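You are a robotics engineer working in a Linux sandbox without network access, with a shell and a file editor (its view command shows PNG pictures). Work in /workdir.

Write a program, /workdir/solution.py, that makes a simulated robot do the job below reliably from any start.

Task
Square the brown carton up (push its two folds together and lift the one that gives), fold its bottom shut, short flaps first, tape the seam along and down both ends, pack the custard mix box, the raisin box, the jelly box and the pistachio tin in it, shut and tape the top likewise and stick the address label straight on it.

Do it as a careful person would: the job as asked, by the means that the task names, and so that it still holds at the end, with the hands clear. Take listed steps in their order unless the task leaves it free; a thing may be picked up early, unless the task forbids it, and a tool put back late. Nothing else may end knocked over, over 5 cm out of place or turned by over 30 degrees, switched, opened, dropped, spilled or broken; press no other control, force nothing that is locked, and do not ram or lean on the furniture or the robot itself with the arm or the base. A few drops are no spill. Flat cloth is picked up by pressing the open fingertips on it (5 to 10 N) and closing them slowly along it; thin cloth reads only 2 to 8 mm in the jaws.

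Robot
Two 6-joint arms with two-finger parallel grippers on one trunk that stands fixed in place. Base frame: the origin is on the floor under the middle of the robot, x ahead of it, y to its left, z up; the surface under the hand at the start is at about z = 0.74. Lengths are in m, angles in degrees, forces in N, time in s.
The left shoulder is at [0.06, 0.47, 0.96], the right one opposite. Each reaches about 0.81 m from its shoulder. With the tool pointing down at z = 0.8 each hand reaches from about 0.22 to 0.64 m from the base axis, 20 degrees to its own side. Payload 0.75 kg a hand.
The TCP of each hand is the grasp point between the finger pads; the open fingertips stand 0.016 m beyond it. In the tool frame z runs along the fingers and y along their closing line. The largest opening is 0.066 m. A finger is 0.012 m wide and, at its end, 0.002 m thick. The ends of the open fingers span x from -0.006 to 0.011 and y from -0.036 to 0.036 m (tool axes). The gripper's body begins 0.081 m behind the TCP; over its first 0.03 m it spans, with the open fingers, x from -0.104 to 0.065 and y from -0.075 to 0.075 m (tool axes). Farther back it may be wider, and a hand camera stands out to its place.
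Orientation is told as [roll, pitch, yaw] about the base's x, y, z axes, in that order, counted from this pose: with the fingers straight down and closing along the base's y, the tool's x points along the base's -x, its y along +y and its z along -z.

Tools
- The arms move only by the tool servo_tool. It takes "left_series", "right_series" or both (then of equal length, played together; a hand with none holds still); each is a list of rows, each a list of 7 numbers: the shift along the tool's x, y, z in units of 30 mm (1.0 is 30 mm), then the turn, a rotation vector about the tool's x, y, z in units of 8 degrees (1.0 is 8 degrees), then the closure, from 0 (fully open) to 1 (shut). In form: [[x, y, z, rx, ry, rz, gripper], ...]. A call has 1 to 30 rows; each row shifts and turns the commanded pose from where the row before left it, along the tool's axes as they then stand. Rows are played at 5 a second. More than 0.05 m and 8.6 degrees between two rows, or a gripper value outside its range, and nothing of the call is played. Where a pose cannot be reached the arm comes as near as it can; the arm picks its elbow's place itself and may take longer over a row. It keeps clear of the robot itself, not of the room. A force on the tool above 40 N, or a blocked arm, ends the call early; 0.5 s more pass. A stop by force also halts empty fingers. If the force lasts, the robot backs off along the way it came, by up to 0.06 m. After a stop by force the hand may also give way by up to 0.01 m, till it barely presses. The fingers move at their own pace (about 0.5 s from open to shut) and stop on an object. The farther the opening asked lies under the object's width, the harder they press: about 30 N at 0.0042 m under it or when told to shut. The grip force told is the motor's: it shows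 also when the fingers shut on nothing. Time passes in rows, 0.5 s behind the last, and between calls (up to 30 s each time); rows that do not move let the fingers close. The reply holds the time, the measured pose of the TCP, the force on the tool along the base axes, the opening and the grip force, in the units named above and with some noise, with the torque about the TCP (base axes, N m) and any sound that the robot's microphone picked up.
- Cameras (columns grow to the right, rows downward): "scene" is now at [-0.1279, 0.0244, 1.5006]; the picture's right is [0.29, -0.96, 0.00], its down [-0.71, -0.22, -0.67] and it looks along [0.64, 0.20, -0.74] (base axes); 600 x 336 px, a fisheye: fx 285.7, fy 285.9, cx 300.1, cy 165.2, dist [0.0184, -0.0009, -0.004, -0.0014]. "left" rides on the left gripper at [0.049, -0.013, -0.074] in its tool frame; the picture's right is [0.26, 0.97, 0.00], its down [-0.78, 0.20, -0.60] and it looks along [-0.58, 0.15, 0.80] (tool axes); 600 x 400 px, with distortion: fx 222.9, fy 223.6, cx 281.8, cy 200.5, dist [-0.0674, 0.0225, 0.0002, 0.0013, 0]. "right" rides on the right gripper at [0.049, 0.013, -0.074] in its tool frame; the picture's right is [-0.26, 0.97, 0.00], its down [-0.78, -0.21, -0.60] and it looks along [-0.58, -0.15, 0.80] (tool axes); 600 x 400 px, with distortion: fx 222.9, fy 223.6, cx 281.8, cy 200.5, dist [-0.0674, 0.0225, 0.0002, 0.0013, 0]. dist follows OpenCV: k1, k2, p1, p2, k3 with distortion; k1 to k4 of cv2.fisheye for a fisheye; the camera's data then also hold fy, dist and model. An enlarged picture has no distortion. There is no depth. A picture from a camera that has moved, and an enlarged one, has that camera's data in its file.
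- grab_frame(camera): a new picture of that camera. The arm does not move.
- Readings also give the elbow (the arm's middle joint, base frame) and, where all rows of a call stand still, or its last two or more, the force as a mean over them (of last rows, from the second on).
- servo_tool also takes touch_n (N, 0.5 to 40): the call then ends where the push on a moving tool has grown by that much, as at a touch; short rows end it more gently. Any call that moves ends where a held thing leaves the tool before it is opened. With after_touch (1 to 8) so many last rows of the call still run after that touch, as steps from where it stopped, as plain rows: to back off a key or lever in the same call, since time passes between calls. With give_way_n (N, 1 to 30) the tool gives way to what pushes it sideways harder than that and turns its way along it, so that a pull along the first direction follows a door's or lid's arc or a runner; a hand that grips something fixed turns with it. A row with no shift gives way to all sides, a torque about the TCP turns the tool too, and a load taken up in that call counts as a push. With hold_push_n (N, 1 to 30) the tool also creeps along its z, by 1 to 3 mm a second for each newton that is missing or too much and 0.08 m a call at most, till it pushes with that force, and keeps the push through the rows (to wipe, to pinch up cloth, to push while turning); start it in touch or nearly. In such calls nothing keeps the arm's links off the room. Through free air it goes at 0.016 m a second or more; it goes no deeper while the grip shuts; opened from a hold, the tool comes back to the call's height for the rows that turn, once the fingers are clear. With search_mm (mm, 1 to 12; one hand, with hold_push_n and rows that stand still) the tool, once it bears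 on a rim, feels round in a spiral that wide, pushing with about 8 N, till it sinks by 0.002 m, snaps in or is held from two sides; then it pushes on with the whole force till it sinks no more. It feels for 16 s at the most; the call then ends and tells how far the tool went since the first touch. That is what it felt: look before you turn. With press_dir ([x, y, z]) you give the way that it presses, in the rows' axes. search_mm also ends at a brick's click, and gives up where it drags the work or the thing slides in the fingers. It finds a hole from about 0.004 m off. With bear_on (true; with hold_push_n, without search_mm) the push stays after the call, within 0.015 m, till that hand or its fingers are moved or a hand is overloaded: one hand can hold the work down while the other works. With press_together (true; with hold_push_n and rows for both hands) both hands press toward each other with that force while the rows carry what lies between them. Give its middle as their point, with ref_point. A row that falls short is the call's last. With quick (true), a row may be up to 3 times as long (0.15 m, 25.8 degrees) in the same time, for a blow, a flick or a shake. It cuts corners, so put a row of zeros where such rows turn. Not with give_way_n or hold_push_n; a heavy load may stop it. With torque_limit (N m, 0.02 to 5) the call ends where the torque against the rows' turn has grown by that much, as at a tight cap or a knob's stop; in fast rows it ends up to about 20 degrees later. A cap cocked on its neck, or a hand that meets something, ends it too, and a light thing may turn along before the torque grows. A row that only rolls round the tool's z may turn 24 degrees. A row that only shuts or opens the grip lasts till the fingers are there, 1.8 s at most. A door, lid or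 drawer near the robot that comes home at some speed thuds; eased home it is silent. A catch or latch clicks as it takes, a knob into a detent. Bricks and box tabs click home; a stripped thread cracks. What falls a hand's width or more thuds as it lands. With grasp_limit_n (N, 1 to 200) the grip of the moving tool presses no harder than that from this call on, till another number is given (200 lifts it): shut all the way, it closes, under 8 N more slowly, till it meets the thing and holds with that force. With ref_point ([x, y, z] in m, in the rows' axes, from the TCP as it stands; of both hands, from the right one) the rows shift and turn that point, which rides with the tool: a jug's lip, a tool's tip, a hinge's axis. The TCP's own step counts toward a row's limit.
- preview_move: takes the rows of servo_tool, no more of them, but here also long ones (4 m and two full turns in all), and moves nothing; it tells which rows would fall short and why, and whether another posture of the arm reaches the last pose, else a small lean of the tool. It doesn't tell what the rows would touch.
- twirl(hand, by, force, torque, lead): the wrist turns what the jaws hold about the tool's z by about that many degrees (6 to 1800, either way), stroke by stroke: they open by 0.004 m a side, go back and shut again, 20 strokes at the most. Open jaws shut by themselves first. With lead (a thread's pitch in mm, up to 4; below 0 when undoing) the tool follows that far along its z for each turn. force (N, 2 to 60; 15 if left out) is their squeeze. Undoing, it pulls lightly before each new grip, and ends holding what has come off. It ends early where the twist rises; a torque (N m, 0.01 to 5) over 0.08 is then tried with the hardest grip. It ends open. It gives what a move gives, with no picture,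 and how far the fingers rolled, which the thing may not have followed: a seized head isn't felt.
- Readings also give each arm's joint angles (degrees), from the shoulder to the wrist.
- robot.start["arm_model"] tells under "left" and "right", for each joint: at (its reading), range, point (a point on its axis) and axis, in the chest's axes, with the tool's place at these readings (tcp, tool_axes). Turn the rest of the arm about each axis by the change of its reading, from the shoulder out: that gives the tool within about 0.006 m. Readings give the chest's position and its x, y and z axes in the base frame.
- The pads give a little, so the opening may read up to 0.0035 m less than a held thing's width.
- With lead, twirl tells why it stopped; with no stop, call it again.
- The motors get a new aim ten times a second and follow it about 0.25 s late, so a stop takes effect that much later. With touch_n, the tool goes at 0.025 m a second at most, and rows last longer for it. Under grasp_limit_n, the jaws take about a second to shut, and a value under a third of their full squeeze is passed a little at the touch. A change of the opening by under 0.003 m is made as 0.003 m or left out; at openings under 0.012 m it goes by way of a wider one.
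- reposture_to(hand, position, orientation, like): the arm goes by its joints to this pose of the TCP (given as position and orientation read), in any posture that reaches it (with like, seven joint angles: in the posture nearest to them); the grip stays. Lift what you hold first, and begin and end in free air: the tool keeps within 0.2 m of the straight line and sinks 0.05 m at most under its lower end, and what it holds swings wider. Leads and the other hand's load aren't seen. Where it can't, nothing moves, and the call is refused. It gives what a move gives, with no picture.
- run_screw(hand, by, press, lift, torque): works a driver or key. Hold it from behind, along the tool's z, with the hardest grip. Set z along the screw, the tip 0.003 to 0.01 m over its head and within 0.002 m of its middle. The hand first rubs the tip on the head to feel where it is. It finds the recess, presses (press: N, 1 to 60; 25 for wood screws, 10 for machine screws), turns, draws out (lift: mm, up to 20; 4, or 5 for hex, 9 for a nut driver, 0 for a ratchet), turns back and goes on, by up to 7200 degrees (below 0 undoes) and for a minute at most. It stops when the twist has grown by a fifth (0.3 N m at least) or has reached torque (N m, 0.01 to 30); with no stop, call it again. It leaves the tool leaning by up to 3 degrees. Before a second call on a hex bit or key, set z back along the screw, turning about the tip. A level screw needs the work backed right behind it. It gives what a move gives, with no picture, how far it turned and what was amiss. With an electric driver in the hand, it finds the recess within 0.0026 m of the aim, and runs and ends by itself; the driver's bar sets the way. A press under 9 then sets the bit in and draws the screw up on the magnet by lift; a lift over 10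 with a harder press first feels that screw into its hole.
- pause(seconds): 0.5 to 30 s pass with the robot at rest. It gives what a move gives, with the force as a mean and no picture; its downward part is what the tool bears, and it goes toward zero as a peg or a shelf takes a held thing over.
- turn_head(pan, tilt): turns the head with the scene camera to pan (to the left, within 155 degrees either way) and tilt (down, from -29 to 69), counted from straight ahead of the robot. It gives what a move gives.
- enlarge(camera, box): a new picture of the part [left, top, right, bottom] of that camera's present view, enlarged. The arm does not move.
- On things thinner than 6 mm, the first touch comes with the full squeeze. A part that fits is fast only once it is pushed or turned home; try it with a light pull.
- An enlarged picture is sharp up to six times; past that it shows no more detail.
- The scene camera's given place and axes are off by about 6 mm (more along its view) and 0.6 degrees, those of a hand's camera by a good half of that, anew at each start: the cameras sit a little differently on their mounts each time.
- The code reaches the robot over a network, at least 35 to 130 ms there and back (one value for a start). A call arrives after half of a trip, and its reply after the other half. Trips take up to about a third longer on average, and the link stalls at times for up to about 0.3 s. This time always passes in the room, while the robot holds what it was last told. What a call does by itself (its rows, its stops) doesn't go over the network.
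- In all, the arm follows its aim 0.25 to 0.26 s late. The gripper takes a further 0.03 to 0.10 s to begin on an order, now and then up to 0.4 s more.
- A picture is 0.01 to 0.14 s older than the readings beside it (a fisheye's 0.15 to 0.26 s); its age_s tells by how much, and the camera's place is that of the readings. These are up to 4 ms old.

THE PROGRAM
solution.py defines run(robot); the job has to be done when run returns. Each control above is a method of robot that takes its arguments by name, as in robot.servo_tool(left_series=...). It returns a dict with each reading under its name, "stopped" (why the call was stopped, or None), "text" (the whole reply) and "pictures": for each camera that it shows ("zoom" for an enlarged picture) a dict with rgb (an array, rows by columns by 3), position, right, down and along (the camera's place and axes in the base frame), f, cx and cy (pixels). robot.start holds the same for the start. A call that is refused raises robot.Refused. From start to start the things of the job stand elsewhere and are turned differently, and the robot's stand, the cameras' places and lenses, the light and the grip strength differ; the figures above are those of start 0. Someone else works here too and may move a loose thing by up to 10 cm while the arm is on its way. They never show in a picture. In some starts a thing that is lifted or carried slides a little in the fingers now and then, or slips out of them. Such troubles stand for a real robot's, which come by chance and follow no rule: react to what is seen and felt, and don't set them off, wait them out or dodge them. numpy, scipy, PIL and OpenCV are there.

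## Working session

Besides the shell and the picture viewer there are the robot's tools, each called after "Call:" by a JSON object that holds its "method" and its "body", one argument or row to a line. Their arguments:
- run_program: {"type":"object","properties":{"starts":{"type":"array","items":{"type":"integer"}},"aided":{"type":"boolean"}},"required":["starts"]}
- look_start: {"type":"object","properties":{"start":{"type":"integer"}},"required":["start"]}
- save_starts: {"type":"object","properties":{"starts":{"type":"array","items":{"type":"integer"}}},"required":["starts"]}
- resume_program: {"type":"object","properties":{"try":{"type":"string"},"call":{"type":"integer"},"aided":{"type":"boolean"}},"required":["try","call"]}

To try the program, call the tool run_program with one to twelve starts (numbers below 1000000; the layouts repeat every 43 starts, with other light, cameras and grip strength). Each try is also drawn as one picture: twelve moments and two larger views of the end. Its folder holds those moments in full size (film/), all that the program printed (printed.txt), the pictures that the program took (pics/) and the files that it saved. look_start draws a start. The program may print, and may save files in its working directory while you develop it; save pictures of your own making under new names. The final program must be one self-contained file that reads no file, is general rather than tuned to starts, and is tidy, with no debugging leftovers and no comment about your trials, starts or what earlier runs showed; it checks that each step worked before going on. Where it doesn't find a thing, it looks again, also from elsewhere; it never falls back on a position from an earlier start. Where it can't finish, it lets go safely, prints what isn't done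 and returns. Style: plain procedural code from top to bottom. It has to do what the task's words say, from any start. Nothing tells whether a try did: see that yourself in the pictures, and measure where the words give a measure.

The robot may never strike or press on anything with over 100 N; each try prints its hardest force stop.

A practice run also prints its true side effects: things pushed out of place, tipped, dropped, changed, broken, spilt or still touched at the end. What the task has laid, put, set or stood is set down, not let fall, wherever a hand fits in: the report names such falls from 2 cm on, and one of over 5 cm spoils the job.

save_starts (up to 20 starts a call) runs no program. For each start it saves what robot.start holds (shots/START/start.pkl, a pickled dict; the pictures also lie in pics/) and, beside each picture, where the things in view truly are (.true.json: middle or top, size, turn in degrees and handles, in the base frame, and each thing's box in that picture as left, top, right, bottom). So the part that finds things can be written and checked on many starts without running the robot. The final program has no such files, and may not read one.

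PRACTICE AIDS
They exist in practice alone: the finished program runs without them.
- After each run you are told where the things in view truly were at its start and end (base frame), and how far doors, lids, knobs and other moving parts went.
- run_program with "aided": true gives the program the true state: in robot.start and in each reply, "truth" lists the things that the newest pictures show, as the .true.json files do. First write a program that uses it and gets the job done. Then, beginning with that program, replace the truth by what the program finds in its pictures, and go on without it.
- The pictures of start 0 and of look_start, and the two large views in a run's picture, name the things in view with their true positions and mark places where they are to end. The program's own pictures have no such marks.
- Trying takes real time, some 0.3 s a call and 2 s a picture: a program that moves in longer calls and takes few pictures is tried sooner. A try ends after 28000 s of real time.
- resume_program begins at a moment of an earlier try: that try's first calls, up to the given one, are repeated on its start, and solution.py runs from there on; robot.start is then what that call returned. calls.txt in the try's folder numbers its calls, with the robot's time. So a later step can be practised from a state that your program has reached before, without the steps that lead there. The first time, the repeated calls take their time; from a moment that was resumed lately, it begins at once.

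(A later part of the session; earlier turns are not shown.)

```bash
cd /workdir && ls && wc -l s/*.py && cat s/10_base.py
```

```text
b.py
cal.py
col.py
dbg.py
dl.py
dry.py
ed.py
hv.sh
l.sh
last.sh
lay.py
layouts.pkl
ll.sh
m.sh
montage.py
old
ortho.py
pics
rd.py
rp.py
runs
s
shots
sm.sh
solution.py
start0
sweep.py
t.py
t_cal.py
t_cal2.py
t_cal3.py
t_cal4.py
t_dim.py
t_s.py
tail.py
v
vz.py
x
  415 s/10_base.py
  253 s/20_vision.py
  143 s/25_survey.py
  430 s/30_carton.py
  241 s/40_tape.py
  135 s/50_pack.py
  106 s/60_label.py
  175 s/70_job.py
 1898 total
import cv2
import numpy as np
from scipy import ndimage, optimize
from scipy.spatial.transform import Rotation

X, Y, Z = np.eye(3)
HANDS = ('left', 'right')
SIDE = {'left': 1, 'right': -1}
TABLE = 0.74

state = {}
arms = {}


# ---------------------------------------------------------------- geometry

def vec(*values):
    return np.array(values, float)


def unit(v):
    return v / np.linalg.norm(v)


def sin(degrees):
    return np.sin(np.radians(degrees))


def cos(degrees):
    return np.cos(np.radians(degrees))


def rot(axis, degrees):
    return Rotation.from_rotvec(unit(axis) * np.radians(degrees)).as_matrix()


def rotvec(matrix):
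    return np.degrees(Rotation.from_matrix(matrix).as_rotvec())


def heading(v):
    return np.degrees(np.arctan2(v[1], v[0]))


def wrap(degrees, period=360):
    return (degrees + period / 2) % period - period / 2


def tool_axes(z, x):
    """Tool axes with the fingers along z and the camera's side towards x."""
    z = unit(z)
    x = unit(x - z * (z @ x))
    return np.column_stack([x, np.cross(z, x), z])


# ---------------------------------------------------------------- arm model
# A pose is (place of the fingertips, tool axes).

DOWN = np.diag([-1.0, 1.0, -1.0])
UPPER_ARM, FOREARM, HAND, TIP = 0.3059, 0.3, 0.2157, 0.016
JOINT_LOW = vec(-172, -102, 5, -172, -103, -172)
JOINT_HIGH = vec(172, 68, 175, 172, 124, 172)
JOINT_LAG = vec(0.1, 0.66, 0.37, 0.2, 0.22, 0.15)
JOINT_STIFFNESS = vec(68, 240, 220, 55, 70, 10)
OUTLINE = np.array([(x, side * y, z) for side in (-1, 1) for x, y, z in (
    (0, 0.036, 0), (0.066, 0.025, -0.086), (0.066, 0.025, -0.116), (0, 0.08, -0.097), (0, 0.08, -0.141),
    (-0.106, 0.025, -0.097), (-0.106, 0.025, -0.166), (0.03, 0.03, -0.25), (-0.03, 0.03, -0.25))])


def shoulder(hand):
    return vec(0.06, 0.47 * SIDE[hand], 0.96)


def joint_signs(hand):
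    return vec(-SIDE[hand], 1, 1, -SIDE[hand], 1, -SIDE[hand])


def chain(hand, joints):
    """Pose, joint axes and points on those axes at these joint angles."""
    q = joints * joint_signs(hand)
    waist = rot(Z, q[0])
    elbow = shoulder(hand) + waist @ rot(Y, q[1] + 11.31) @ Z * UPPER_ARM
    forearm = waist @ rot(Y, q[1] + q[2] - 90)
    wrist = elbow + forearm @ X * FOREARM
    bent = forearm @ rot(X, q[3]) @ rot(Y, q[4])
    axes = np.array([Z, waist @ Y, waist @ Y, forearm @ X, bent @ Y, bent @ X])
    points = np.array([shoulder(hand), shoulder(hand), elbow, wrist, wrist, wrist])
    pose = (wrist + bent @ X * HAND, bent @ rot(X, q[5]) @ rot(Y, -90) @ DOWN)
    return pose, axes * joint_signs(hand)[:, None], points


def flip(joints):
    """The same pose with the wrist bent the other way."""
    return joints * vec(1, 1, 1, 1, -1, 1) + vec(0, 0, 0, 180, 0, 180)


def solve(hand, pose, near=None):
    """Joint angles for a pose: nearest to `near`, else with the wrist bent down."""
    wrist = pose[0] - HAND * pose[1][:, 2] - shoulder(hand)
    out, far = np.hypot(wrist[0], wrist[1]), np.linalg.norm(wrist)
    if far > UPPER_ARM + FOREARM - 0.004:
        return None
    lean = np.arctan2(out, wrist[2]) - np.arccos(
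        (UPPER_ARM ** 2 + far ** 2 - FOREARM ** 2) / (2 * UPPER_ARM * far))
    pitch = np.degrees(np.arctan2(UPPER_ARM * np.cos(lean) - wrist[2], out - UPPER_ARM * np.sin(lean)))
    lift = np.degrees(lean) - 11.31
    rest = (rot(Z, heading(wrist)) @ rot(Y, pitch)).T @ pose[1] @ DOWN @ rot(Y, 90)
    roll, bend, twist = Rotation.from_matrix(rest).as_euler('XYX', degrees=True)
    q = vec(heading(wrist), lift, pitch + 90 - lift, roll, bend, twist) * joint_signs(hand)
    if near is None:
        return q
    return min((near + wrap(c - near) for c in (q, flip(q))), key=lambda c: np.abs(c - near).sum())


def allowed(joints):
    return joints is not None and (joints > JOINT_LOW).all() and (joints < JOINT_HIGH).all()


def in_reach(hand, point, axes):
    """The pose, with the hand leaning towards its shoulder as far as it takes to reach the point."""
    back = shoulder(hand) - point
    for lean in range(46):
        leant = rot(np.cross(back, axes[:, 2]), lean) @ axes
        if np.linalg.norm(back + leant[:, 2] * HAND) < 0.582:
            break
    return point, leant


# ---------------------------------------------------------------- moving

def note(reply):
    state.update(reply=reply, heard=state['heard'] + reply.get('heard', ''))
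    return reply


def told_joints(hand):
    return np.delete(state['reply'][hand + '_joint angles'], 2)


def told_pose(hand):
    axes = Rotation.from_euler('xyz', state['reply'][hand + '_orientation'], degrees=True).as_matrix() @ DOWN
    return vec(*state['reply'][hand + '_position']) + axes[:, 2] * TIP, axes


def corrected(hand, pose, joints, offset):
    """Where a pose that rides on the hand truly is, when the joints stand off their readings by `offset`."""
    (told, told_axes), (true, true_axes) = chain(hand, joints)[0], chain(hand, joints + offset)[0]
    turn = true_axes @ told_axes.T
    return true + turn @ (pose[0] - told), turn @ pose[1]


def read_joints(hand):
    return told_joints(hand) + arms[hand]['offset']


def read_pose(hand):
    return corrected(hand, told_pose(hand), told_joints(hand), arms[hand]['offset'])


def read_gap(hand):
    return state['reply'][hand + '_finger_gap']


def read_force(hand):
    return vec(*state['reply'][hand + '_force'])


def aim_at_reading(hand):
    arms[hand].update(aim=read_pose(hand), joints=read_joints(hand), way=np.zeros(6), push=np.zeros(3))


def rest_at_reading(hand):
    """After a stop, the robot counts its rows from the measured pose."""
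    aim_at_reading(hand)
    arms[hand]['sent'] = told_pose(hand)


def wake_up(robot):
    state.update(robot=robot, heard='', heap=(np.zeros(3), 0, 0), guesses=[], gun_home=None, label=None, tried_folds=False,
                 dropped=set(), on_side=set(), stacks={-1: 0, 1: 0},
                 mounts={camera: np.zeros(6) for camera in HANDS + ('scene',)})
    note(robot.start)
    for hand in HANDS:
        arms[hand] = {'grip': 0.0, 'sag': vec(0, -0.3, 0.05, 0, -0.14, 0), 'push': np.zeros(3),
                      'point': np.zeros(3), 'load': np.zeros((1, 3)), 'offset': np.zeros(6), 'holds': None}
        rest_at_reading(hand)


def step_count(a, b, speed, turn):
    steps = max(np.linalg.norm(b[0] - a[0]) / speed, np.linalg.norm(rotvec(a[1].T @ b[1])) / turn)
    return max(1, int(np.ceil(steps - 1e-6)))


def between(a, b, share):
    turn = Rotation.from_rotvec(np.radians(rotvec(a[1].T @ b[1])) * share).as_matrix()
    return a[0] + (b[0] - a[0]) * share, a[1] @ turn


def row_between(a, b, grip):
    shift = (b[0] - b[1][:, 2] * TIP) - (a[0] - a[1][:, 2] * TIP)
    return [float(v) for v in (*(a[1].T @ shift / 0.03), *(rotvec(a[1].T @ b[1]) / 8), grip)]


def commands(hand, path, push):
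    """Poses that lead the soft, sticking joints along the path while the tip pushes."""
    arm = arms[hand]
    joints, way, poses = arm['joints'], arm['way'].copy(), []
    mark = read_joints(hand) if not arm['push'].any() and not push.any() else joints
    for count, pose in enumerate(path, 1):
        joints = solve(hand, pose, joints)
        if not allowed(joints):
            raise RuntimeError(f'the {hand} hand cannot reach {np.round(pose[0], 3)}')
        moving = np.abs(joints - mark) > 0.15
        way, mark = np.where(moving, np.sign(joints - mark), way), np.where(moving, joints, mark)
        _, axes, points = chain(hand, joints)
        force = arm['push'] + (push - arm['push']) * count / len(path)
        give = np.degrees(np.cross(axes, pose[0] + pose[1] @ arm['point'] - points) @ force / JOINT_STIFFNESS)
        poses.append(chain(hand, joints - arm['offset'] + way * JOINT_LAG + arm['sag'] + give)[0])
    return poses, joints, way


def play(paths, free=True, push=None, **options):
    """Plays one pose a row, and tells whether it got through untouched. In free air the lag is learned as sag."""
    push = {hand: (push or {}).get(hand, np.zeros(3)) for hand in paths}
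    plans = {hand: commands(hand, paths[hand], push[hand]) for hand in paths}
    sent = {hand: [arms[hand]['sent']] for hand in paths}
    for stage in zip(*(plans[hand][0] for hand in paths)):
        steps = max(step_count(sent[hand][-1], goal, 0.046, 8.4) for hand, goal in zip(paths, stage))
        for hand, goal in zip(paths, stage):
            sent[hand] += [between(sent[hand][-1], goal, k / steps) for k in range(1, steps + 1)]
    for first in range(0, len(sent[hand]) - 1, 30):
        poses = {hand: sent[hand][first:first + 31] for hand in paths}
        series = {hand + '_series': [row_between(a, b, arms[hand]['grip']) for a, b in zip(part, part[1:])]
                  for hand, part in poses.items()}
        stopped = note(state['robot'].servo_tool(**series, **options))['stopped']
        for hand, part in poses.items():
            arms[hand]['sent'] = part[-1]
            if stopped:
                rest_at_reading(hand)
            if stopped and "on the row's line" in stopped:
                way = unit(part[-1][0] - part[0][0])
                arms[hand]['sent'] = (part[0][0] + way * (way @ (told_pose(hand)[0] - part[0][0])), part[-1][1])
                return False
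        if stopped:
            raise RuntimeError(f'a move was {stopped}')
    for hand in paths:
        arm = arms[hand]
        arm.update(aim=paths[hand][-1], joints=plans[hand][1], way=plans[hand][2], push=push[hand])
        lag = arm['joints'] - read_joints(hand)
        if free and not push[hand].any() and np.abs(lag).max() < 6:
            arm['sag'] = arm['sag'] + 0.8 * np.clip(lag, -2.5, 2.5)
    return True


def as_lists(left, right):
    goals = {hand: goal for hand, goal in zip(HANDS, (left, right)) if goal is not None}
    goals = {hand: goal if isinstance(goal, list) else [goal] for hand, goal in goals.items()}
    longest = max(len(goal) for goal in goals.values())
    return {hand: goal + goal[-1:] * (longest - len(goal)) for hand, goal in goals.items()}


def move(left=None, right=None, speed=0.03, turn=7, wait=1, **options):
    """Straight lines through the given poses; speed and turn are per row."""
    goals = as_lists(left, right)
    paths = {hand: [arms[hand]['aim']] for hand in goals}
    for stage in zip(*goals.values()):
        steps = max(step_count(paths[hand][-1], goal, speed, turn) for hand, goal in zip(goals, stage))
        for hand, goal in zip(goals, stage):
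            start = paths[hand][-1]
            paths[hand] += [between(start, goal, k / steps) for k in range(1, steps + 1)]
    return play({hand: path[1:] + path[-1:] * wait for hand, path in paths.items()}, **options)


def approach(hand, pose):
    """Goes there gently, and tells whether it got through untouched. Joints that turn round feel like a touch at first."""
    start = arms[hand]['aim']
    move(**{hand: between(start, pose, min(0.5, 0.01 / np.linalg.norm(pose[0] - start[0])))}, speed=0.006, wait=0)
    return move(**{hand: pose}, speed=0.006, touch_n=9)


def clears(hand, joints):
    """Whether the hand and its load pass over the things on the table."""
    place, axes = chain(hand, joints)[0]
    points = place + np.vstack([OUTLINE, arms[hand]['load']]) @ axes.T
    middle, radius, top = state['heap']
    near = np.linalg.norm((points - middle)[:, :2], axis=1) < radius
    return (points[:, 2] > TABLE + np.where(near, max(top + 0.025, 0.11), 0.11)).all()


def swing(left=None, right=None, turn=7, wait=1, flipped=(), **options):
    """Even joint motion to the given poses: up, over the things on the table and down."""
    goals = {hand: goal for hand, goal in zip(HANDS, (left, right)) if goal is not None}
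    ends, paths = {}, {}
    for hand, goal in goals.items():
        end = solve(hand, goal)
        ends[hand] = wrap(flip(end)) if hand in flipped and end is not None else end
        if not allowed(ends[hand]):
            raise RuntimeError(f'the {hand} hand cannot reach {np.round(goal[0], 3)}')
    steps = max(max(step_count(arms[hand]['aim'], goal, 0.03, turn),
                    int(np.abs(ends[hand] - arms[hand]['joints']).max() / turn) + 1) for hand, goal in goals.items())
    lift = vec(0, -1.5, 0, 0, 0, 0)
    for hand in goals:
        line = np.linspace(arms[hand]['joints'], ends[hand], steps + 1)
        need = np.array([next((k for k in range(30) if clears(hand, q + lift * k) or not allowed(q + lift * (k + 1))), 30)
                         for q in line])
        need = (need[None] - np.abs(np.arange(steps + 1)[None] - np.arange(steps + 1)[:, None])).max(1)
        route = [line[0] + lift * k for k in range(2, need[0], 2)] + list(line + need[:, None] * lift)
        paths[hand] = [chain(hand, q)[0] for q in route + [line[-1] + lift * k for k in range(need[-1] - 1, -1, -2)]]
        paths[hand].append(goals[hand])
    longest = max(len(path) for path in paths.values()) + wait - 1
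    play({hand: path + path[-1:] * (longest - len(path)) for hand, path in paths.items()}, **options)
    for hand in goals:
        if np.abs(read_joints(hand) - ends[hand]).max() > 45:
            reposture(hand, ends[hand])


def reposture(hand, joints):
    told = joints - arms[hand]['offset']
    place, axes = chain(hand, told)[0]
    note(state['robot'].reposture_to(
        hand=hand, position=(place - axes[:, 2] * TIP).tolist(), like=np.insert(told, 2, 0).tolist(),
        orientation=Rotation.from_matrix(axes @ DOWN).as_euler('xyz', degrees=True).tolist()))
    arms[hand].update(aim=chain(hand, joints)[0], sent=(place, axes), joints=joints, way=np.zeros(6))


def shifted(hand, shift):
    return arms[hand]['aim'][0] + shift, arms[hand]['aim'][1]


def settle(*hands):
    """Takes out what is left of the lag, in free air."""
    for _ in range(2):
        late = [h for h in hands if np.linalg.norm(read_pose(h)[0] - arms[h]['aim'][0]) > 0.002]
        if late:
            move(**{hand: arms[hand]['aim'] for hand in late})


def jaws(left=None, right=None, **options):
    """Sets the closure, 0 open to 1 shut, and leaves the arms as they are."""
    series = {}
    for hand, closure in zip(HANDS, (left, right)):
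        if closure is not None:
            arms[hand]['grip'] = float(closure)
            series[hand + '_series'] = [[0.0] * 6 + [float(closure)]]
    if note(state['robot'].servo_tool(**series, **options))['stopped']:
        for name in series:
            rest_at_reading(name.split('_')[0])


def release(hand, closure=0):
    jaws(**{hand: closure})
    arms[hand].update(holds=None, point=np.zeros(3), load=np.zeros((1, 3)))


def pause(seconds):
    note(state['robot'].pause(seconds=seconds))


# ---------------------------------------------------------------- cameras

def turn_head(pan, tilt):
    note(state['robot'].turn_head(pan=float(pan), tilt=float(tilt)))


def placed(picture, mount, offset=None):
    """The picture with its camera where it truly is; a mount is a shift and a turn in the camera's own axes."""
    pose = picture['told']
    if picture['camera'] in HANDS:
        pose = corrected(picture['camera'], pose, picture['joints'], offset)
    frame = pose[1] @ picture['frame']
    axes = frame @ Rotation.from_rotvec(np.radians(mount[3:])).as_matrix() @ frame.T @ pose[1]
    return dict(picture, position=pose[0] + frame @ mount[:3], right=axes[:, 0], down=axes[:, 1], along=axes[:, 2])


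def received(picture, camera, whole=None):
    axes = np.column_stack([picture['right'], picture['down'], picture['along']])
    axes = Rotation.from_matrix(axes).as_matrix()
    picture = dict(picture, camera=camera, told=(vec(*picture['position']), axes),
                   frame=np.eye(3) if whole is None else axes.T @ whole['told'][1],
                   joints=told_joints(camera) if camera in HANDS else None)
    picture = placed(picture, state['mounts'][camera], arms[camera]['offset'] if camera in HANDS else None)
    return develop(picture, None if whole is None else whole['white'])


def grab(camera):
    return received(state['robot'].grab_frame(camera=camera)['pictures'][camera], camera)


def project(picture, points):
    offset = np.asarray(points) - picture['position']
    x, y, z = offset @ picture['right'], offset @ picture['down'], offset @ picture['along']
    k = picture.get('dist')
    if picture.get('model') == 'fisheye':
        radius = np.hypot(x, y) + 1e-12
        angle = np.arctan2(radius, z)
        scale = angle * np.polyval([k[3], k[2], k[1], k[0], 1], angle ** 2) / radius
        a, b = x * scale, y * scale
    else:
        a, b = x / np.maximum(z, 1e-3), y / np.maximum(z, 1e-3)
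        if picture.get('model') == 'radial':
            r2 = np.minimum(a * a + b * b, 6)
            scale = np.polyval([k[4], k[1], k[0], 1], r2)
            a, b = (a * scale + 2 * k[2] * a * b + k[3] * (r2 + 2 * a * a),
                    b * scale + k[2] * (r2 + 2 * b * b) + 2 * k[3] * a * b)
    return np.stack([picture['cx'] + picture['f'] * a, picture['cy'] + picture.get('fy', picture['f']) * b], -1)


def enlarge(picture, point, radius):
    """A sharper picture of what lies within that radius of a point."""
    height, width = picture['rgb'].shape[:2]
    half = np.clip(radius * picture['f'] / np.linalg.norm(point - picture['position']), 20, height / 2 - 1)
    u, v = np.clip(project(picture, point), half, (width - half, height - half))
    box = [int(u - half), int(v - half), int(u + half), int(v + half)]
    zoom = state['robot'].enlarge(camera=picture['camera'], box=box)['pictures']['zoom']
    return received(zoom, picture['camera'], picture)
```

```bash
cd /workdir && cat s/30_carton.py
```

```text
# ---------------------------------------------------------------- the carton

LENGTH, WIDTH, WALL, FLAP = 0.21, 0.15, 0.106, 0.075
BOTTOM_UP, UPRIGHT, SHUT = WALL + FLAP, WALL + 0.001, 0.003


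def carton_shape(numbers, rim, lying=False):
    """The numbers are the place, the shear and the inward angles of the left, right, far and near upper flap.

    A lying carton has its rim towards the robot, and its place is under the middle of that rim.
    """
    middle, along = frame_at(numbers)
    ahead = np.cross(along, Z)
    foot, across, up = (middle + ahead * rim + Z * 0.078, Z, -ahead) if lying else (middle, ahead, Z)
    across = across * cos(numbers[3]) + along * sin(numbers[3])
    shape = [np.array([foot + along * u + across * v + up * w
                       for u in (-0.108, 0.108) for v in (-0.0775, 0.0775) for w in (0.002, rim)])]
    for angle, out, half, side, span, length in zip(
            numbers[4:], (along, -along, across, -across), (0.107, 0.107, 0.077, 0.077),
            (across, across, along, along), (0.0715, 0.0715, 0.103, 0.103), (0.073, 0.073, 0.079, 0.079)):
        shape.append(np.array([foot + up * rim + out * half + side * span * s + (up * cos(angle) - out * sin(angle)) * r
                               for s in (-1, 1) for r in (0, length)]))
    return [('brown', corners) for corners in shape]


def find_carton(*guesses):
    """The carton, as the best fitting guess of (place, rim, flaps, lying); `flaps` is empty when it is shut."""
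    def model(place, rim, flaps, lying):
        return (lambda numbers: carton_shape(numbers, rim + SHUT * (len(flaps) == 0), lying), vec(*place, 0, *flaps),
                [0.01, 0.01, 5, 10 if lying and rim == BOTTOM_UP else 3] + [10] * len(flaps))

    best = guesses[0]
    if len(guesses) > 1:
        best = max(guesses, key=lambda guess: match('scene', *model(*guess), 0.13, guess[0][2] + TURNS)[1])
    (shape_at, guess, spread), (_, rim, flaps, lying) = model(*best), best
    numbers = find('carton', shape_at, guess, spread, least=0.58)
    centre, along = frame_at(numbers)
    state['heap'] = (centre, 0.2, 0.16) if lying else (centre, 0.17, rim + FLAP * bool(len(flaps)))
    state['guesses'] = [(numbers[:3], rim, numbers[4:], lying)]
    state['box'] = {'centre': centre, 'along': along, 'rim': rim, 'place': numbers[:3], 'shear': numbers[3],
                    'flaps': numbers[4:], 'open': (numbers[6:] < 45).any(), 'lying': lying, 'shape': shape_at(numbers)}
    return state['box']


def expect(place, rim, flaps=(0, 0, 0, 0), lying=False):
    """Notes how the next deed should leave the carton."""
    state['guesses'].append((place, rim, flaps, lying))


def find_again():
    """The carton, as it was last seen or as it is expected."""
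    return find_carton(*state['guesses'])


def check_unmoved(what, shape):
    if not lies_at([close_up(grab('scene'), shape)], shape):
        raise RuntimeError(f'the {what} is no longer where it was')


def leaning(towards, degrees, x):
    """Tool axes with the fingers down and the hand leaning towards a level direction."""
    return tool_axes(-Z * cos(degrees) - towards * sin(degrees), x)


def find_flat(near):
    """Place of the flat carton, with its heading pointing away from the printed wall."""
    place = find_thing('carton', near)
    picture = close_up(grab('scene'), flat_shape(place))
    middle, along = frame_at(place, TABLE + 0.008)
    u, v = np.meshgrid(np.arange(0.05, 0.15, 0.001), np.arange(-0.035, 0.035, 0.001))
    walls = [sample(picture['value'], project(picture, middle + side * along * u[..., None] + np.cross(along, Z) * v[..., None]))
             for side in (-1, 1)]
    ink = [np.nanmean(np.abs(np.diff(np.log(wall + 0.02)))) for wall in walls]
    print('ink', np.round(ink, 4))
    place = place + vec(0, 0, 180 * (ink[1] > ink[0]))
    return measure([picture], flat_shape, place, (0.01, 0.01, 5))[0]


def carry_flat(place, goal):
    """Takes the flat carton between the fingertips, by two opposite edges, and slides it towards the goal."""
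    turn = wrap(goal[2] - place[2])
    quarters = np.round((90 - np.clip(turn / 2, -40, 40) - place[2]) / 90)
    first, half = wrap(place[2] + 90 * quarters), 0.13 if quarters % 2 else 0.18
    turn = np.clip(first + turn, 42, 138) - first
    shift = np.append(goal[:2] - place[:2], turn)
    at_thin_fold = {0: 'left', 2: 'right'}.get(quarters % 4)
    aside = np.clip(0.27 - place[0] + half * abs(cos(first)) + 0.03, 0, 0.07)

    def hands(share, out=0.0, up=0.0, force=0.0):
        middle, across = frame_at(vec(*place[:2], first) + shift * share, TABLE + up)
        ahead = np.cross(across, Z)
        poses = {hand: in_reach(hand, middle + ahead * aside + across * SIDE[hand] * (half + 0.002 + out)
                                + Z * (0.002 if hand == at_thin_fold else 0.005), tool_axes(-Z, -ahead)) for hand in HANDS}
        return dict(poses, push={hand: -(across * SIDE[hand] + Z * 0.3 * (hand == at_thin_fold)) * force for hand in HANDS})

    arms['left']['grip'] = arms['right']['grip'] = 1.0
    swing(**hands(0, 0.012, 0.12))
    move(**hands(0, 0.012, 0.025), speed=0.02)
    settle(*HANDS)
    if lies_at([close_up(grab('scene'), flat_shape(place))], flat_shape(place)):
        move(**hands(0, 0.012), speed=0.008, free=False)
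        for share in np.linspace(0, 1, 2 + int(abs(turn) / 15)):
            move(**hands(share, force=6), speed=0.008, turn=3, free=False)
            brief(f'carry {share:.1f} {T("back wall")["centre"]} {T("inside")["yaw"]}')
            if np.linalg.norm(read_pose('left')[0] - read_pose('right')[0]) < 2 * half - 0.008:
                break
        move(**hands(share, 0.012), speed=0.006, free=False)
    move(shifted('left', Z * 0.14), shifted('right', Z * 0.14), speed=0.02)


def goods_edge():
    return min(shape_of(name, state['places'][name])[0][1][:, 1].min() for name in GOODS)


def fold_travel(place):
    """How far the left fold has to go to the right while the carton rises, to leave the left hand room."""
    middle, along = frame_at(place)
    return np.clip((middle + along * 0.18)[1] - min(-0.04, goods_edge() - 0.175), 0.03, 0.125)


def room_at(place):
    """The least gap that the flat carton and the hands at its folds would have at that place."""
    middle, along = frame_at(place)
    solids = [corners[::len(corners) // 16 + 1] for name in (*GOODS, 'tape gun') for _, corners in shape_of(name, state['places'][name])]
    points = np.vstack([np.linspace(corners[:, None], corners[None], 5).reshape(-1, 3) for corners in solids]) - middle
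    u, v = points @ along, np.abs(points @ np.cross(along, Z))
    gaps = [np.maximum(np.abs(u - centre) - length, v - width).min() for centre, length, width in ((-0.04, 0.29, 0.03), (0.01, 0.2, 0.14))]
    foot = middle + along * (0.18 - fold_travel(place))
    return min(*gaps, 0.712 - np.linalg.norm((foot - shoulder('left'))[:2]))


def lay_ready():
    """Brings the flat carton to where both hands can work on it. Gives its place."""
    goal = max((vec(x, y, angle) for x in np.arange(0.36, 0.42, 0.01) for y in np.arange(-0.26, -0.04, 0.01) for angle in range(81, 104, 4)),
               key=lambda place: min(room_at(place), 0.018) - np.abs(place - (0.395, -0.12, 93)) @ (0.03, 0.01, 0.0002))
    place = state['places']['carton']
    for _ in range(7):
        place = find_flat(place)
        print('flat', place, room_at(place), 'goal', goal, room_at(goal))
        if (np.abs(wrap(place - goal)) < (0.025, 0.04, 11)).all() and room_at(place) > min(room_at(goal), 0.014) - 0.009:
            return place
        carry_flat(place, goal)
        park(*HANDS)
        place = goal
    raise RuntimeError('the flat carton cannot be brought into place')


def at_folds(place, angle, force=0.0, share=0.0, left_tilt=22, right_tilt=35, level=0.009, out=0.0, up=0.0):
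    """The hands at the folds of the tube that has risen by that angle; the right fold lies between the parted fingers."""
    middle, along = frame_at(place)
    ahead = np.cross(along, Z)
    foot = middle + along * (0.18 - fold_travel(place) * share)
    rise = (Z * sin(angle) - along * cos(angle)) * np.interp(angle, (30, 55), (0, 0.008))
    fold = foot - along * (LENGTH + WIDTH * cos(angle)) + Z * (np.interp(angle, (9, 45), (level, 0.006)) + WIDTH * sin(angle))
    parted = (along * cos(right_tilt) + Z * sin(right_tilt)) * 0.012
    return {'left': in_reach('left', foot + rise + along * (0.002 + out) + Z * (0.001 + up), leaning(along, left_tilt, -ahead)),
            'right': (fold + parted - along * out + Z * up, leaning(-along, right_tilt, -ahead)),
            'push': {'left': -along * force - Z * (2 + 0.2 * force) * (angle < 25 and force > 0), 'right': unit(foot - fold) * force}}


def squeeze(place, angle, *details, **more):
    """Pushes the folds together, and gives how far apart the hands are then."""
    move(**at_folds(place, angle, *details, **more), speed=0.008 if angle else 0.004, free=False)
    span = np.linalg.norm(read_pose('left')[0] - read_pose('right')[0])
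    LAST.clear(); brief(f'sq {angle} {details[0]} w={wall()} span={span*1000:.0f} g={read_gap("right")*1000:.0f}')
    return span


def lift_fold(place):
    """Pushes the folds of the flat carton together and lifts the right one, harder and at other heights till it gives."""
    along = frame_at(place)[1]
    for level, force in ((0.009, 14), (0.009, 20), (0.011, 20), (0.007, 22)):
        move(**at_folds(place, 0, level=level, out=0.011), speed=0.008, free=False)
        squeeze(place, 0, 3, level=level)
        flat = squeeze(place, 0, force, level=level)
        if min(flat, squeeze(place, 9, force, level=level)) < 0.342:
            raise RuntimeError('a fingertip has slipped off its fold')
        squeeze(place, 20, force - 3, level=level)
        if squeeze(place, 30, min(force - 5, 12), 0, 22, 40, level) < flat - 0.003:
            return
        move(shifted('left', along * 0.012), shifted('right', -along * 0.03), speed=0.008, free=False)
    raise RuntimeError('the fold does not give')


def square_up(place):
    """Raises the tube between the two hands and bends it past square, so that it stays."""
    middle, along = frame_at(place)
    ahead, corner = np.cross(along, Z), middle + along * (0.18 - fold_travel(place) - LENGTH) + Z * 0.004
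    risen = place[3] if len(place) > 3 else 0

    def lean_on(angle, force):
        tips = corner + WIDTH * (Z * sin(angle) - along * cos(angle)) + (along * cos(15) + Z * sin(15)) * 0.012
        move(right=(tips, leaning(-along, 15, -ahead)), speed=0.01, push={'right': unit(along * 0.2 - Z) * force}, free=False)
        brief(f'lean {angle} w={wall()}')

    arms['left']['grip'], arms['right']['grip'] = 1.0, 0.7
    swing(**at_folds(place, risen, out=0.011, up=0.15))
    move(**at_folds(place, risen, out=0.011, up=0.018))
    check_unmoved('carton', flat_shape(place))
    if risen:
        move(**at_folds(place, risen - 3, out=0.011), speed=0.008, free=False)
        squeeze(place, risen - 3, 3, 0, 22, 40)
    else:
        lift_fold(place)
    for stage in ((30, 6, 0, 22, 40), (45, 6, 0.1, 22, 45), (54, 4, 0.45, 24, 48), (62, 4, 0.75, 30, 50), (75, 3, 0.95, 44, 50),
                  (90, 3, 1, 46, 40), (96, 3, 1, 46, 30)):
        if stage[0] > (risen or 30):
            squeeze(place, *stage)
    lean_on(98, 14)
    move(left=[shifted('left', along * 0.06 + Z * 0.08),
               in_reach('left', corner + along * 0.41 + Z * 0.25, leaning(along, 22, -ahead))], speed=0.02)
    for angle, force in ((110, 10), (122, 6), (134, 5)):
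        lean_on(angle, force)
    pause(10)
    for angle in (120, 105, 97):
        lean_on(angle, 1)
    move(right=shifted('right', Z * 0.03), speed=0.008)
    move(right=shifted('right', Z * 0.1))


def stand_up(box, goal):
    """Takes the open carton by the long flap that ends up on the far side, and stands it at the goal."""
    along, ahead = box['along'], np.cross(box['along'], Z)
    turn = wrap(goal[2] - box['place'][2])
    middle, goal_along = frame_at(goal)
    last_edge = middle - np.cross(goal_along, Z) * WIDTH / 2
    if box['lying']:
        first_edge = box['centre'] + along * WIDTH / 2 * sin(box['shear']) + ahead * box['rim']
        stages = [(angle, 1 - cos(angle), min(1, angle / 60), lift)
                  for angle, lift in zip(range(0, 91, 10), (0, 0, 0.005, 0.01, 0.012, 0.012, 0.012, 0.012, 0.01, 0.006))]
    else:
        first_edge = box['centre'] - ahead * WIDTH / 2
        stages = [(90, 0, 0, 0), (90, 0, 0, 0.006), (90, 1, 1, 0.006)]

    def grasp(angle, shifted_by, turned_by, lift, back=0.0):
        side = rot(Z, turn * turned_by) @ along
        tube = rot(side, angle) @ np.column_stack([np.cross(side, Z), side, Z])
        hinge = first_edge + (last_edge - first_edge) * shifted_by + tube @ vec(-box['rim'], 0, WIDTH + 0.005)
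        fingers = rot(side, max(18, angle + 2)) @ np.cross(side, Z)
        return hinge + Z * lift - fingers * (0.019 + back), tool_axes(fingers, -side)

    arms['right']['grip'] = 0.0
    swing(right=grasp(*stages[0][:3], 0.1 * box['lying'], 0.095))
    move(right=grasp(*stages[0], 0.095), speed=0.02)
    check_unmoved('carton', box['shape'])
    move(right=grasp(*stages[0]), speed=0.015)
    pinch_card('right')
    move(right=[grasp(*stage) for stage in stages[1:]], speed=0.015, turn=5)
    move(right=grasp(90, 1, 1, -0.002), speed=0.004, free=False)
    jaws(right=0)
    move(right=shifted('right', Z * 0.09), speed=0.02)


def pinch_card(hand):
    jaws(**{hand: 1}, grasp_limit_n=200)
    brief(f'pinch {read_gap(hand)}')
    if not 0.0012 < read_gap(hand) < 0.006:
        raise RuntimeError('the fingers have missed the flap')


def box_point(box, u, v, z):
    """A point by its place along the seam, across it and over the rim."""
    return box['centre'] + box['along'] * u + np.cross(box['along'], Z) * v + Z * (box['rim'] + z)


def fold_short_flaps(box):
    """Folds both short flaps in at once, and leaves the open right hand on the two of them."""
    along = box['along']
    ahead = np.cross(along, Z)
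    aside = rot(Z, 4) @ along

    def left(angle, radius, v=0.0, out=0.0):
        u = LENGTH / 2 + 0.005 * cos(angle) - radius * sin(angle) + out
        return box_point(box, u, v, radius * cos(angle) - 0.002), leaning(aside, 55, -aside)

    def right(angle, v=0.0, out=0.0, radius=0.068):
        u = 0.033 - LENGTH / 2 - 0.003 * cos(angle) + (radius + 0.003) * sin(angle) - out
        return box_point(box, u, v, radius * cos(angle) - 0.002), tool_axes(-Z, -ahead)

    arms['left']['grip'], arms['right']['grip'] = 1.0, 0.0
    swing(left(0, 0.13, out=0.03), right(0, out=0.025, radius=0.13))
    check_unmoved('carton', box['shape'])
    move(left(0, 0.06, out=0.02), right(0, out=0.02, radius=0.064), speed=0.015)
    settle(*HANDS)
    for left_angle, radius, right_angle, v in ((0, 0.06, 0, 0), (20, 0.06, 20, 0), (45, 0.056, 40, 0), (70, 0.05, 55, 0.015),
                                               (97, 0.045, 70, 0.03), (97, 0.045, 94, 0.03)):
        force = 3.0 * (left_angle > 0)
        move(left(left_angle, radius, -v), right(right_angle, v), speed=0.006, free=False,
             push={'left': (-along * cos(left_angle) - Z * sin(left_angle)) * force * 1.2,
                   'right': (along * cos(right_angle) - Z * sin(right_angle)) * force})
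        brief(f'{left_angle} {fl(box)}')
    move(left=[shifted('left', along * 0.01 + Z * 0.03), shifted('left', along * 0.09 + Z * 0.06)], speed=0.015)
    brief(fl(box))


def fold_long_flaps(box):
    """Turns the near flap over the short ones, folds the far one and leaves the open right hand on the seam."""
    along = box['along']
    ahead = np.cross(along, Z)

    def pinch(angle, back=0.0):
        up = Z * cos(angle) + ahead * sin(angle)
        fingers = -up * cos(75) - along * sin(75)
        return box_point(box, 0.064, -WIDTH / 2 - 0.002, 0) + up * 0.046 - fingers * back, tool_axes(fingers, -up)

    def astride(z):
        return box_point(box, -0.005, 0, z), leaning(-along, 15, along)

    def far(angle, radius, lean, out=0.0):
        tip = box_point(box, -0.005, WIDTH / 2 + 0.004 - radius * sin(angle) + out, radius * cos(angle) + 0.002 * sin(angle))
        return tip - (ahead * cos(lean) - Z * sin(lean)) * 0.033, rot(along, lean) @ astride(0)[1]

    arms['left']['grip'] = 0.0
    far_open, near_open = box['flaps'][2:]
    swing(left=pinch(near_open, 0.08), flipped=['left'])
    settle('left')
    move(left=pinch(near_open), speed=0.015)
    pinch_card('left')
    move(left=[pinch(angle) for angle in np.linspace(near_open, 56, 7)], turn=4, free=False)
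    brief(f'{fl(box)}')
    move(right=[shifted('right', Z * 0.11), far(far_open, 0.1, 0, 0.02), far(far_open, 0.06, 15, 0.02)], speed=0.02)
    brief(fl(box))
    for angle, radius, lean in ((far_open, 0.06, 15), (far_open / 2 + 8, 0.06, 15), (15, 0.062, 15), (30, 0.062, 15), (42, 0.062, 15), (52, 0.057, 8)):
        force = (-ahead * cos(angle) - Z * sin(angle)) * 6.2 * (angle > far_open)
        move(arms['left']['aim'], far(angle, radius, lean), speed=0.006, free=False,
             push={'left': -force * vec(1, 1, 0) - Z * 6, 'right': force - Z * 2 * (angle > 10)})
        LAST.clear(); brief(f'{angle} {fl(box)}')
    move(arms['left']['aim'], astride(0.034), speed=0.006, free=False, push={'right': -Z * 8 - ahead * 3, 'left': ahead * 2})
    LAST.clear(); brief(fl(box))
    jaws(left=0.65)
    move(left=pinch(52, 0.1), speed=0.015)
    brief(fl(box))
    move(right=astride(0.002), speed=0.006, free=False, push={'right': -Z * 16})
    brief(fl(box))


def take_over_seam(box):
    """The open left hand holds both long flaps down, and the right one lets go."""
    def astride(z, out=0.0):
        return box_point(box, 0.07 + out, 0, z), leaning(box['along'], 42, box['along'])

    arms['left']['grip'] = 0.0
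    swing(left=astride(0.06, 0.06))
    move(left=astride(0.02), speed=0.02)
    move(left=astride(0.003), speed=0.006, free=False, push={'left': -Z * 14})
    arms['left']['holds'] = 'flaps'
    move(right=shifted('right', Z * 0.01), speed=0.005, free=False)
    move(right=shifted('right', Z * 0.06 - box['along'] * 0.04), speed=0.02)


def slide(box, goal):
    """Slides the standing carton between the open hands, each astride one of two opposite corners."""
    turn = wrap(goal[2] - box['place'][2])
    height = box['rim'] - 0.035

    def hands(share, out=0.0, up=0.0, force=0.0):
        along = rot(Z, turn * share) @ box['along']
        middle = box['centre'] + (frame_at(goal)[0] - box['centre']) * share + Z * (height + up)
        corner = along * 0.11 + np.cross(along, Z) * 0.077
        way = rot(Z, -45) @ along
        tips = corner + way * (out - 0.033)
        return {'left': in_reach('left', middle + tips + along * up, leaning(way, 55, way)),
                'right': in_reach('right', middle - tips, leaning(-way, 17, -way)),
                'push': {'left': -unit(corner) * force, 'right': unit(corner) * force}}

    arms['left']['grip'] = arms['right']['grip'] = 0.0
    swing(**hands(0, 0.045, 0.07))
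    check_unmoved('carton', box['shape'])
    move(**hands(0, 0.045), speed=0.02)
    move(**hands(0, force=3), speed=0.008, free=False)
    for share in (0.25, 0.5, 0.75, 1):
        move(**hands(share, force=3), speed=0.01, turn=3, free=False, wait=int(share))
        brief(fl(box))
    move(**hands(1, 0.045), speed=0.012, free=False)
    move(**hands(1, 0.045, 0.07))


def tip_over(box):
    """Lays the carton on its far wall: the left hand presses its foot down, the right one leads its near top edge."""
    along = box['along']
    ahead = np.cross(along, Z)
    foot = box['centre'] + ahead * 0.077

    def astride(angle, back=0.0):
        skew = 30 + angle * 0.38
        tips = ahead * (0.033 * cos(skew) - 0.154) + Z * (0.185 - 0.033 * sin(skew)) - along * 0.015
        lean = rot(along, angle - skew)
        return foot + rot(along, angle) @ tips + lean @ Z * (0.002 + back), lean @ leaning(-along, 50, along)

    def press(angle, up=0.0):
        tip = along * 0.025 - ahead * 0.018 + Z * (0.185 + up)
        return foot + rot(along, angle) @ tip, leaning(along, 45, along)

    arms['left']['grip'], arms['right']['grip'] = 0.85, 0.0
    swing(press(0, 0.05), astride(0, 0.07))
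    check_unmoved('carton', box['shape'])
    move(press(0, 0.015), astride(0, 0.01), speed=0.01)
    move(left=press(0), speed=0.005, free=False, push={'left': -Z * 6})
    for angle in (6, 12, 18, 24):
        move(press(angle), astride(angle), speed=0.006, free=False, wait=0,
             push={'left': rot(along, angle) @ -Z * (6 - angle / 8)})
    move(left=[press(24, 0.03), shifted('left', along * 0.15 + Z * 0.08 - ahead * 0.06)], speed=0.02)
    for angle in range(30, 91, 10):
        move(right=astride(angle), speed=0.01, turn=4, free=False, wait=0)
    move(right=shifted('right', Z * 0.05 + ahead * 0.01), speed=0.01)
    move(right=shifted('right', Z * 0.04 - ahead * 0.12))


def spread_flaps(box):
    """Bends both long flaps outwards, so that a hand fits between them."""
    along = box['along']
    ahead = np.cross(along, Z)

    def hands(angle, inside=0.0, up=0.0, force=0.0):
        v, z = WIDTH / 2 - 0.004 + 0.06 * sin(angle) - inside, 0.06 * cos(angle) + 0.003 * sin(angle) + up
        return {'left': (box_point(box, 0.066 + up, v, z), leaning(along, 43, along)),
                'right': (box_point(box, 0.06, -v, z), leaning(-along, 20, along)),
                'push': {hand: (ahead * SIDE[hand] * cos(angle) - Z * sin(angle)) * force for hand in HANDS}}

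    arms['left']['grip'] = arms['right']['grip'] = 1.0
    swing(**hands(0, 0.02, 0.06))
    check_unmoved('carton', box['shape'])
    move(**hands(0, 0.02), speed=0.015)
    for angle in (0, 20, 40, 58):
        move(**hands(angle, force=3 * (angle > 0)), speed=0.008, free=False)
        brief(f'{angle} {fl(box)}')
    pause(8)
    move(**hands(25, 0.02), speed=0.01, free=False)
    move(**hands(25, 0.02, 0.08))
    brief(fl(box))
```

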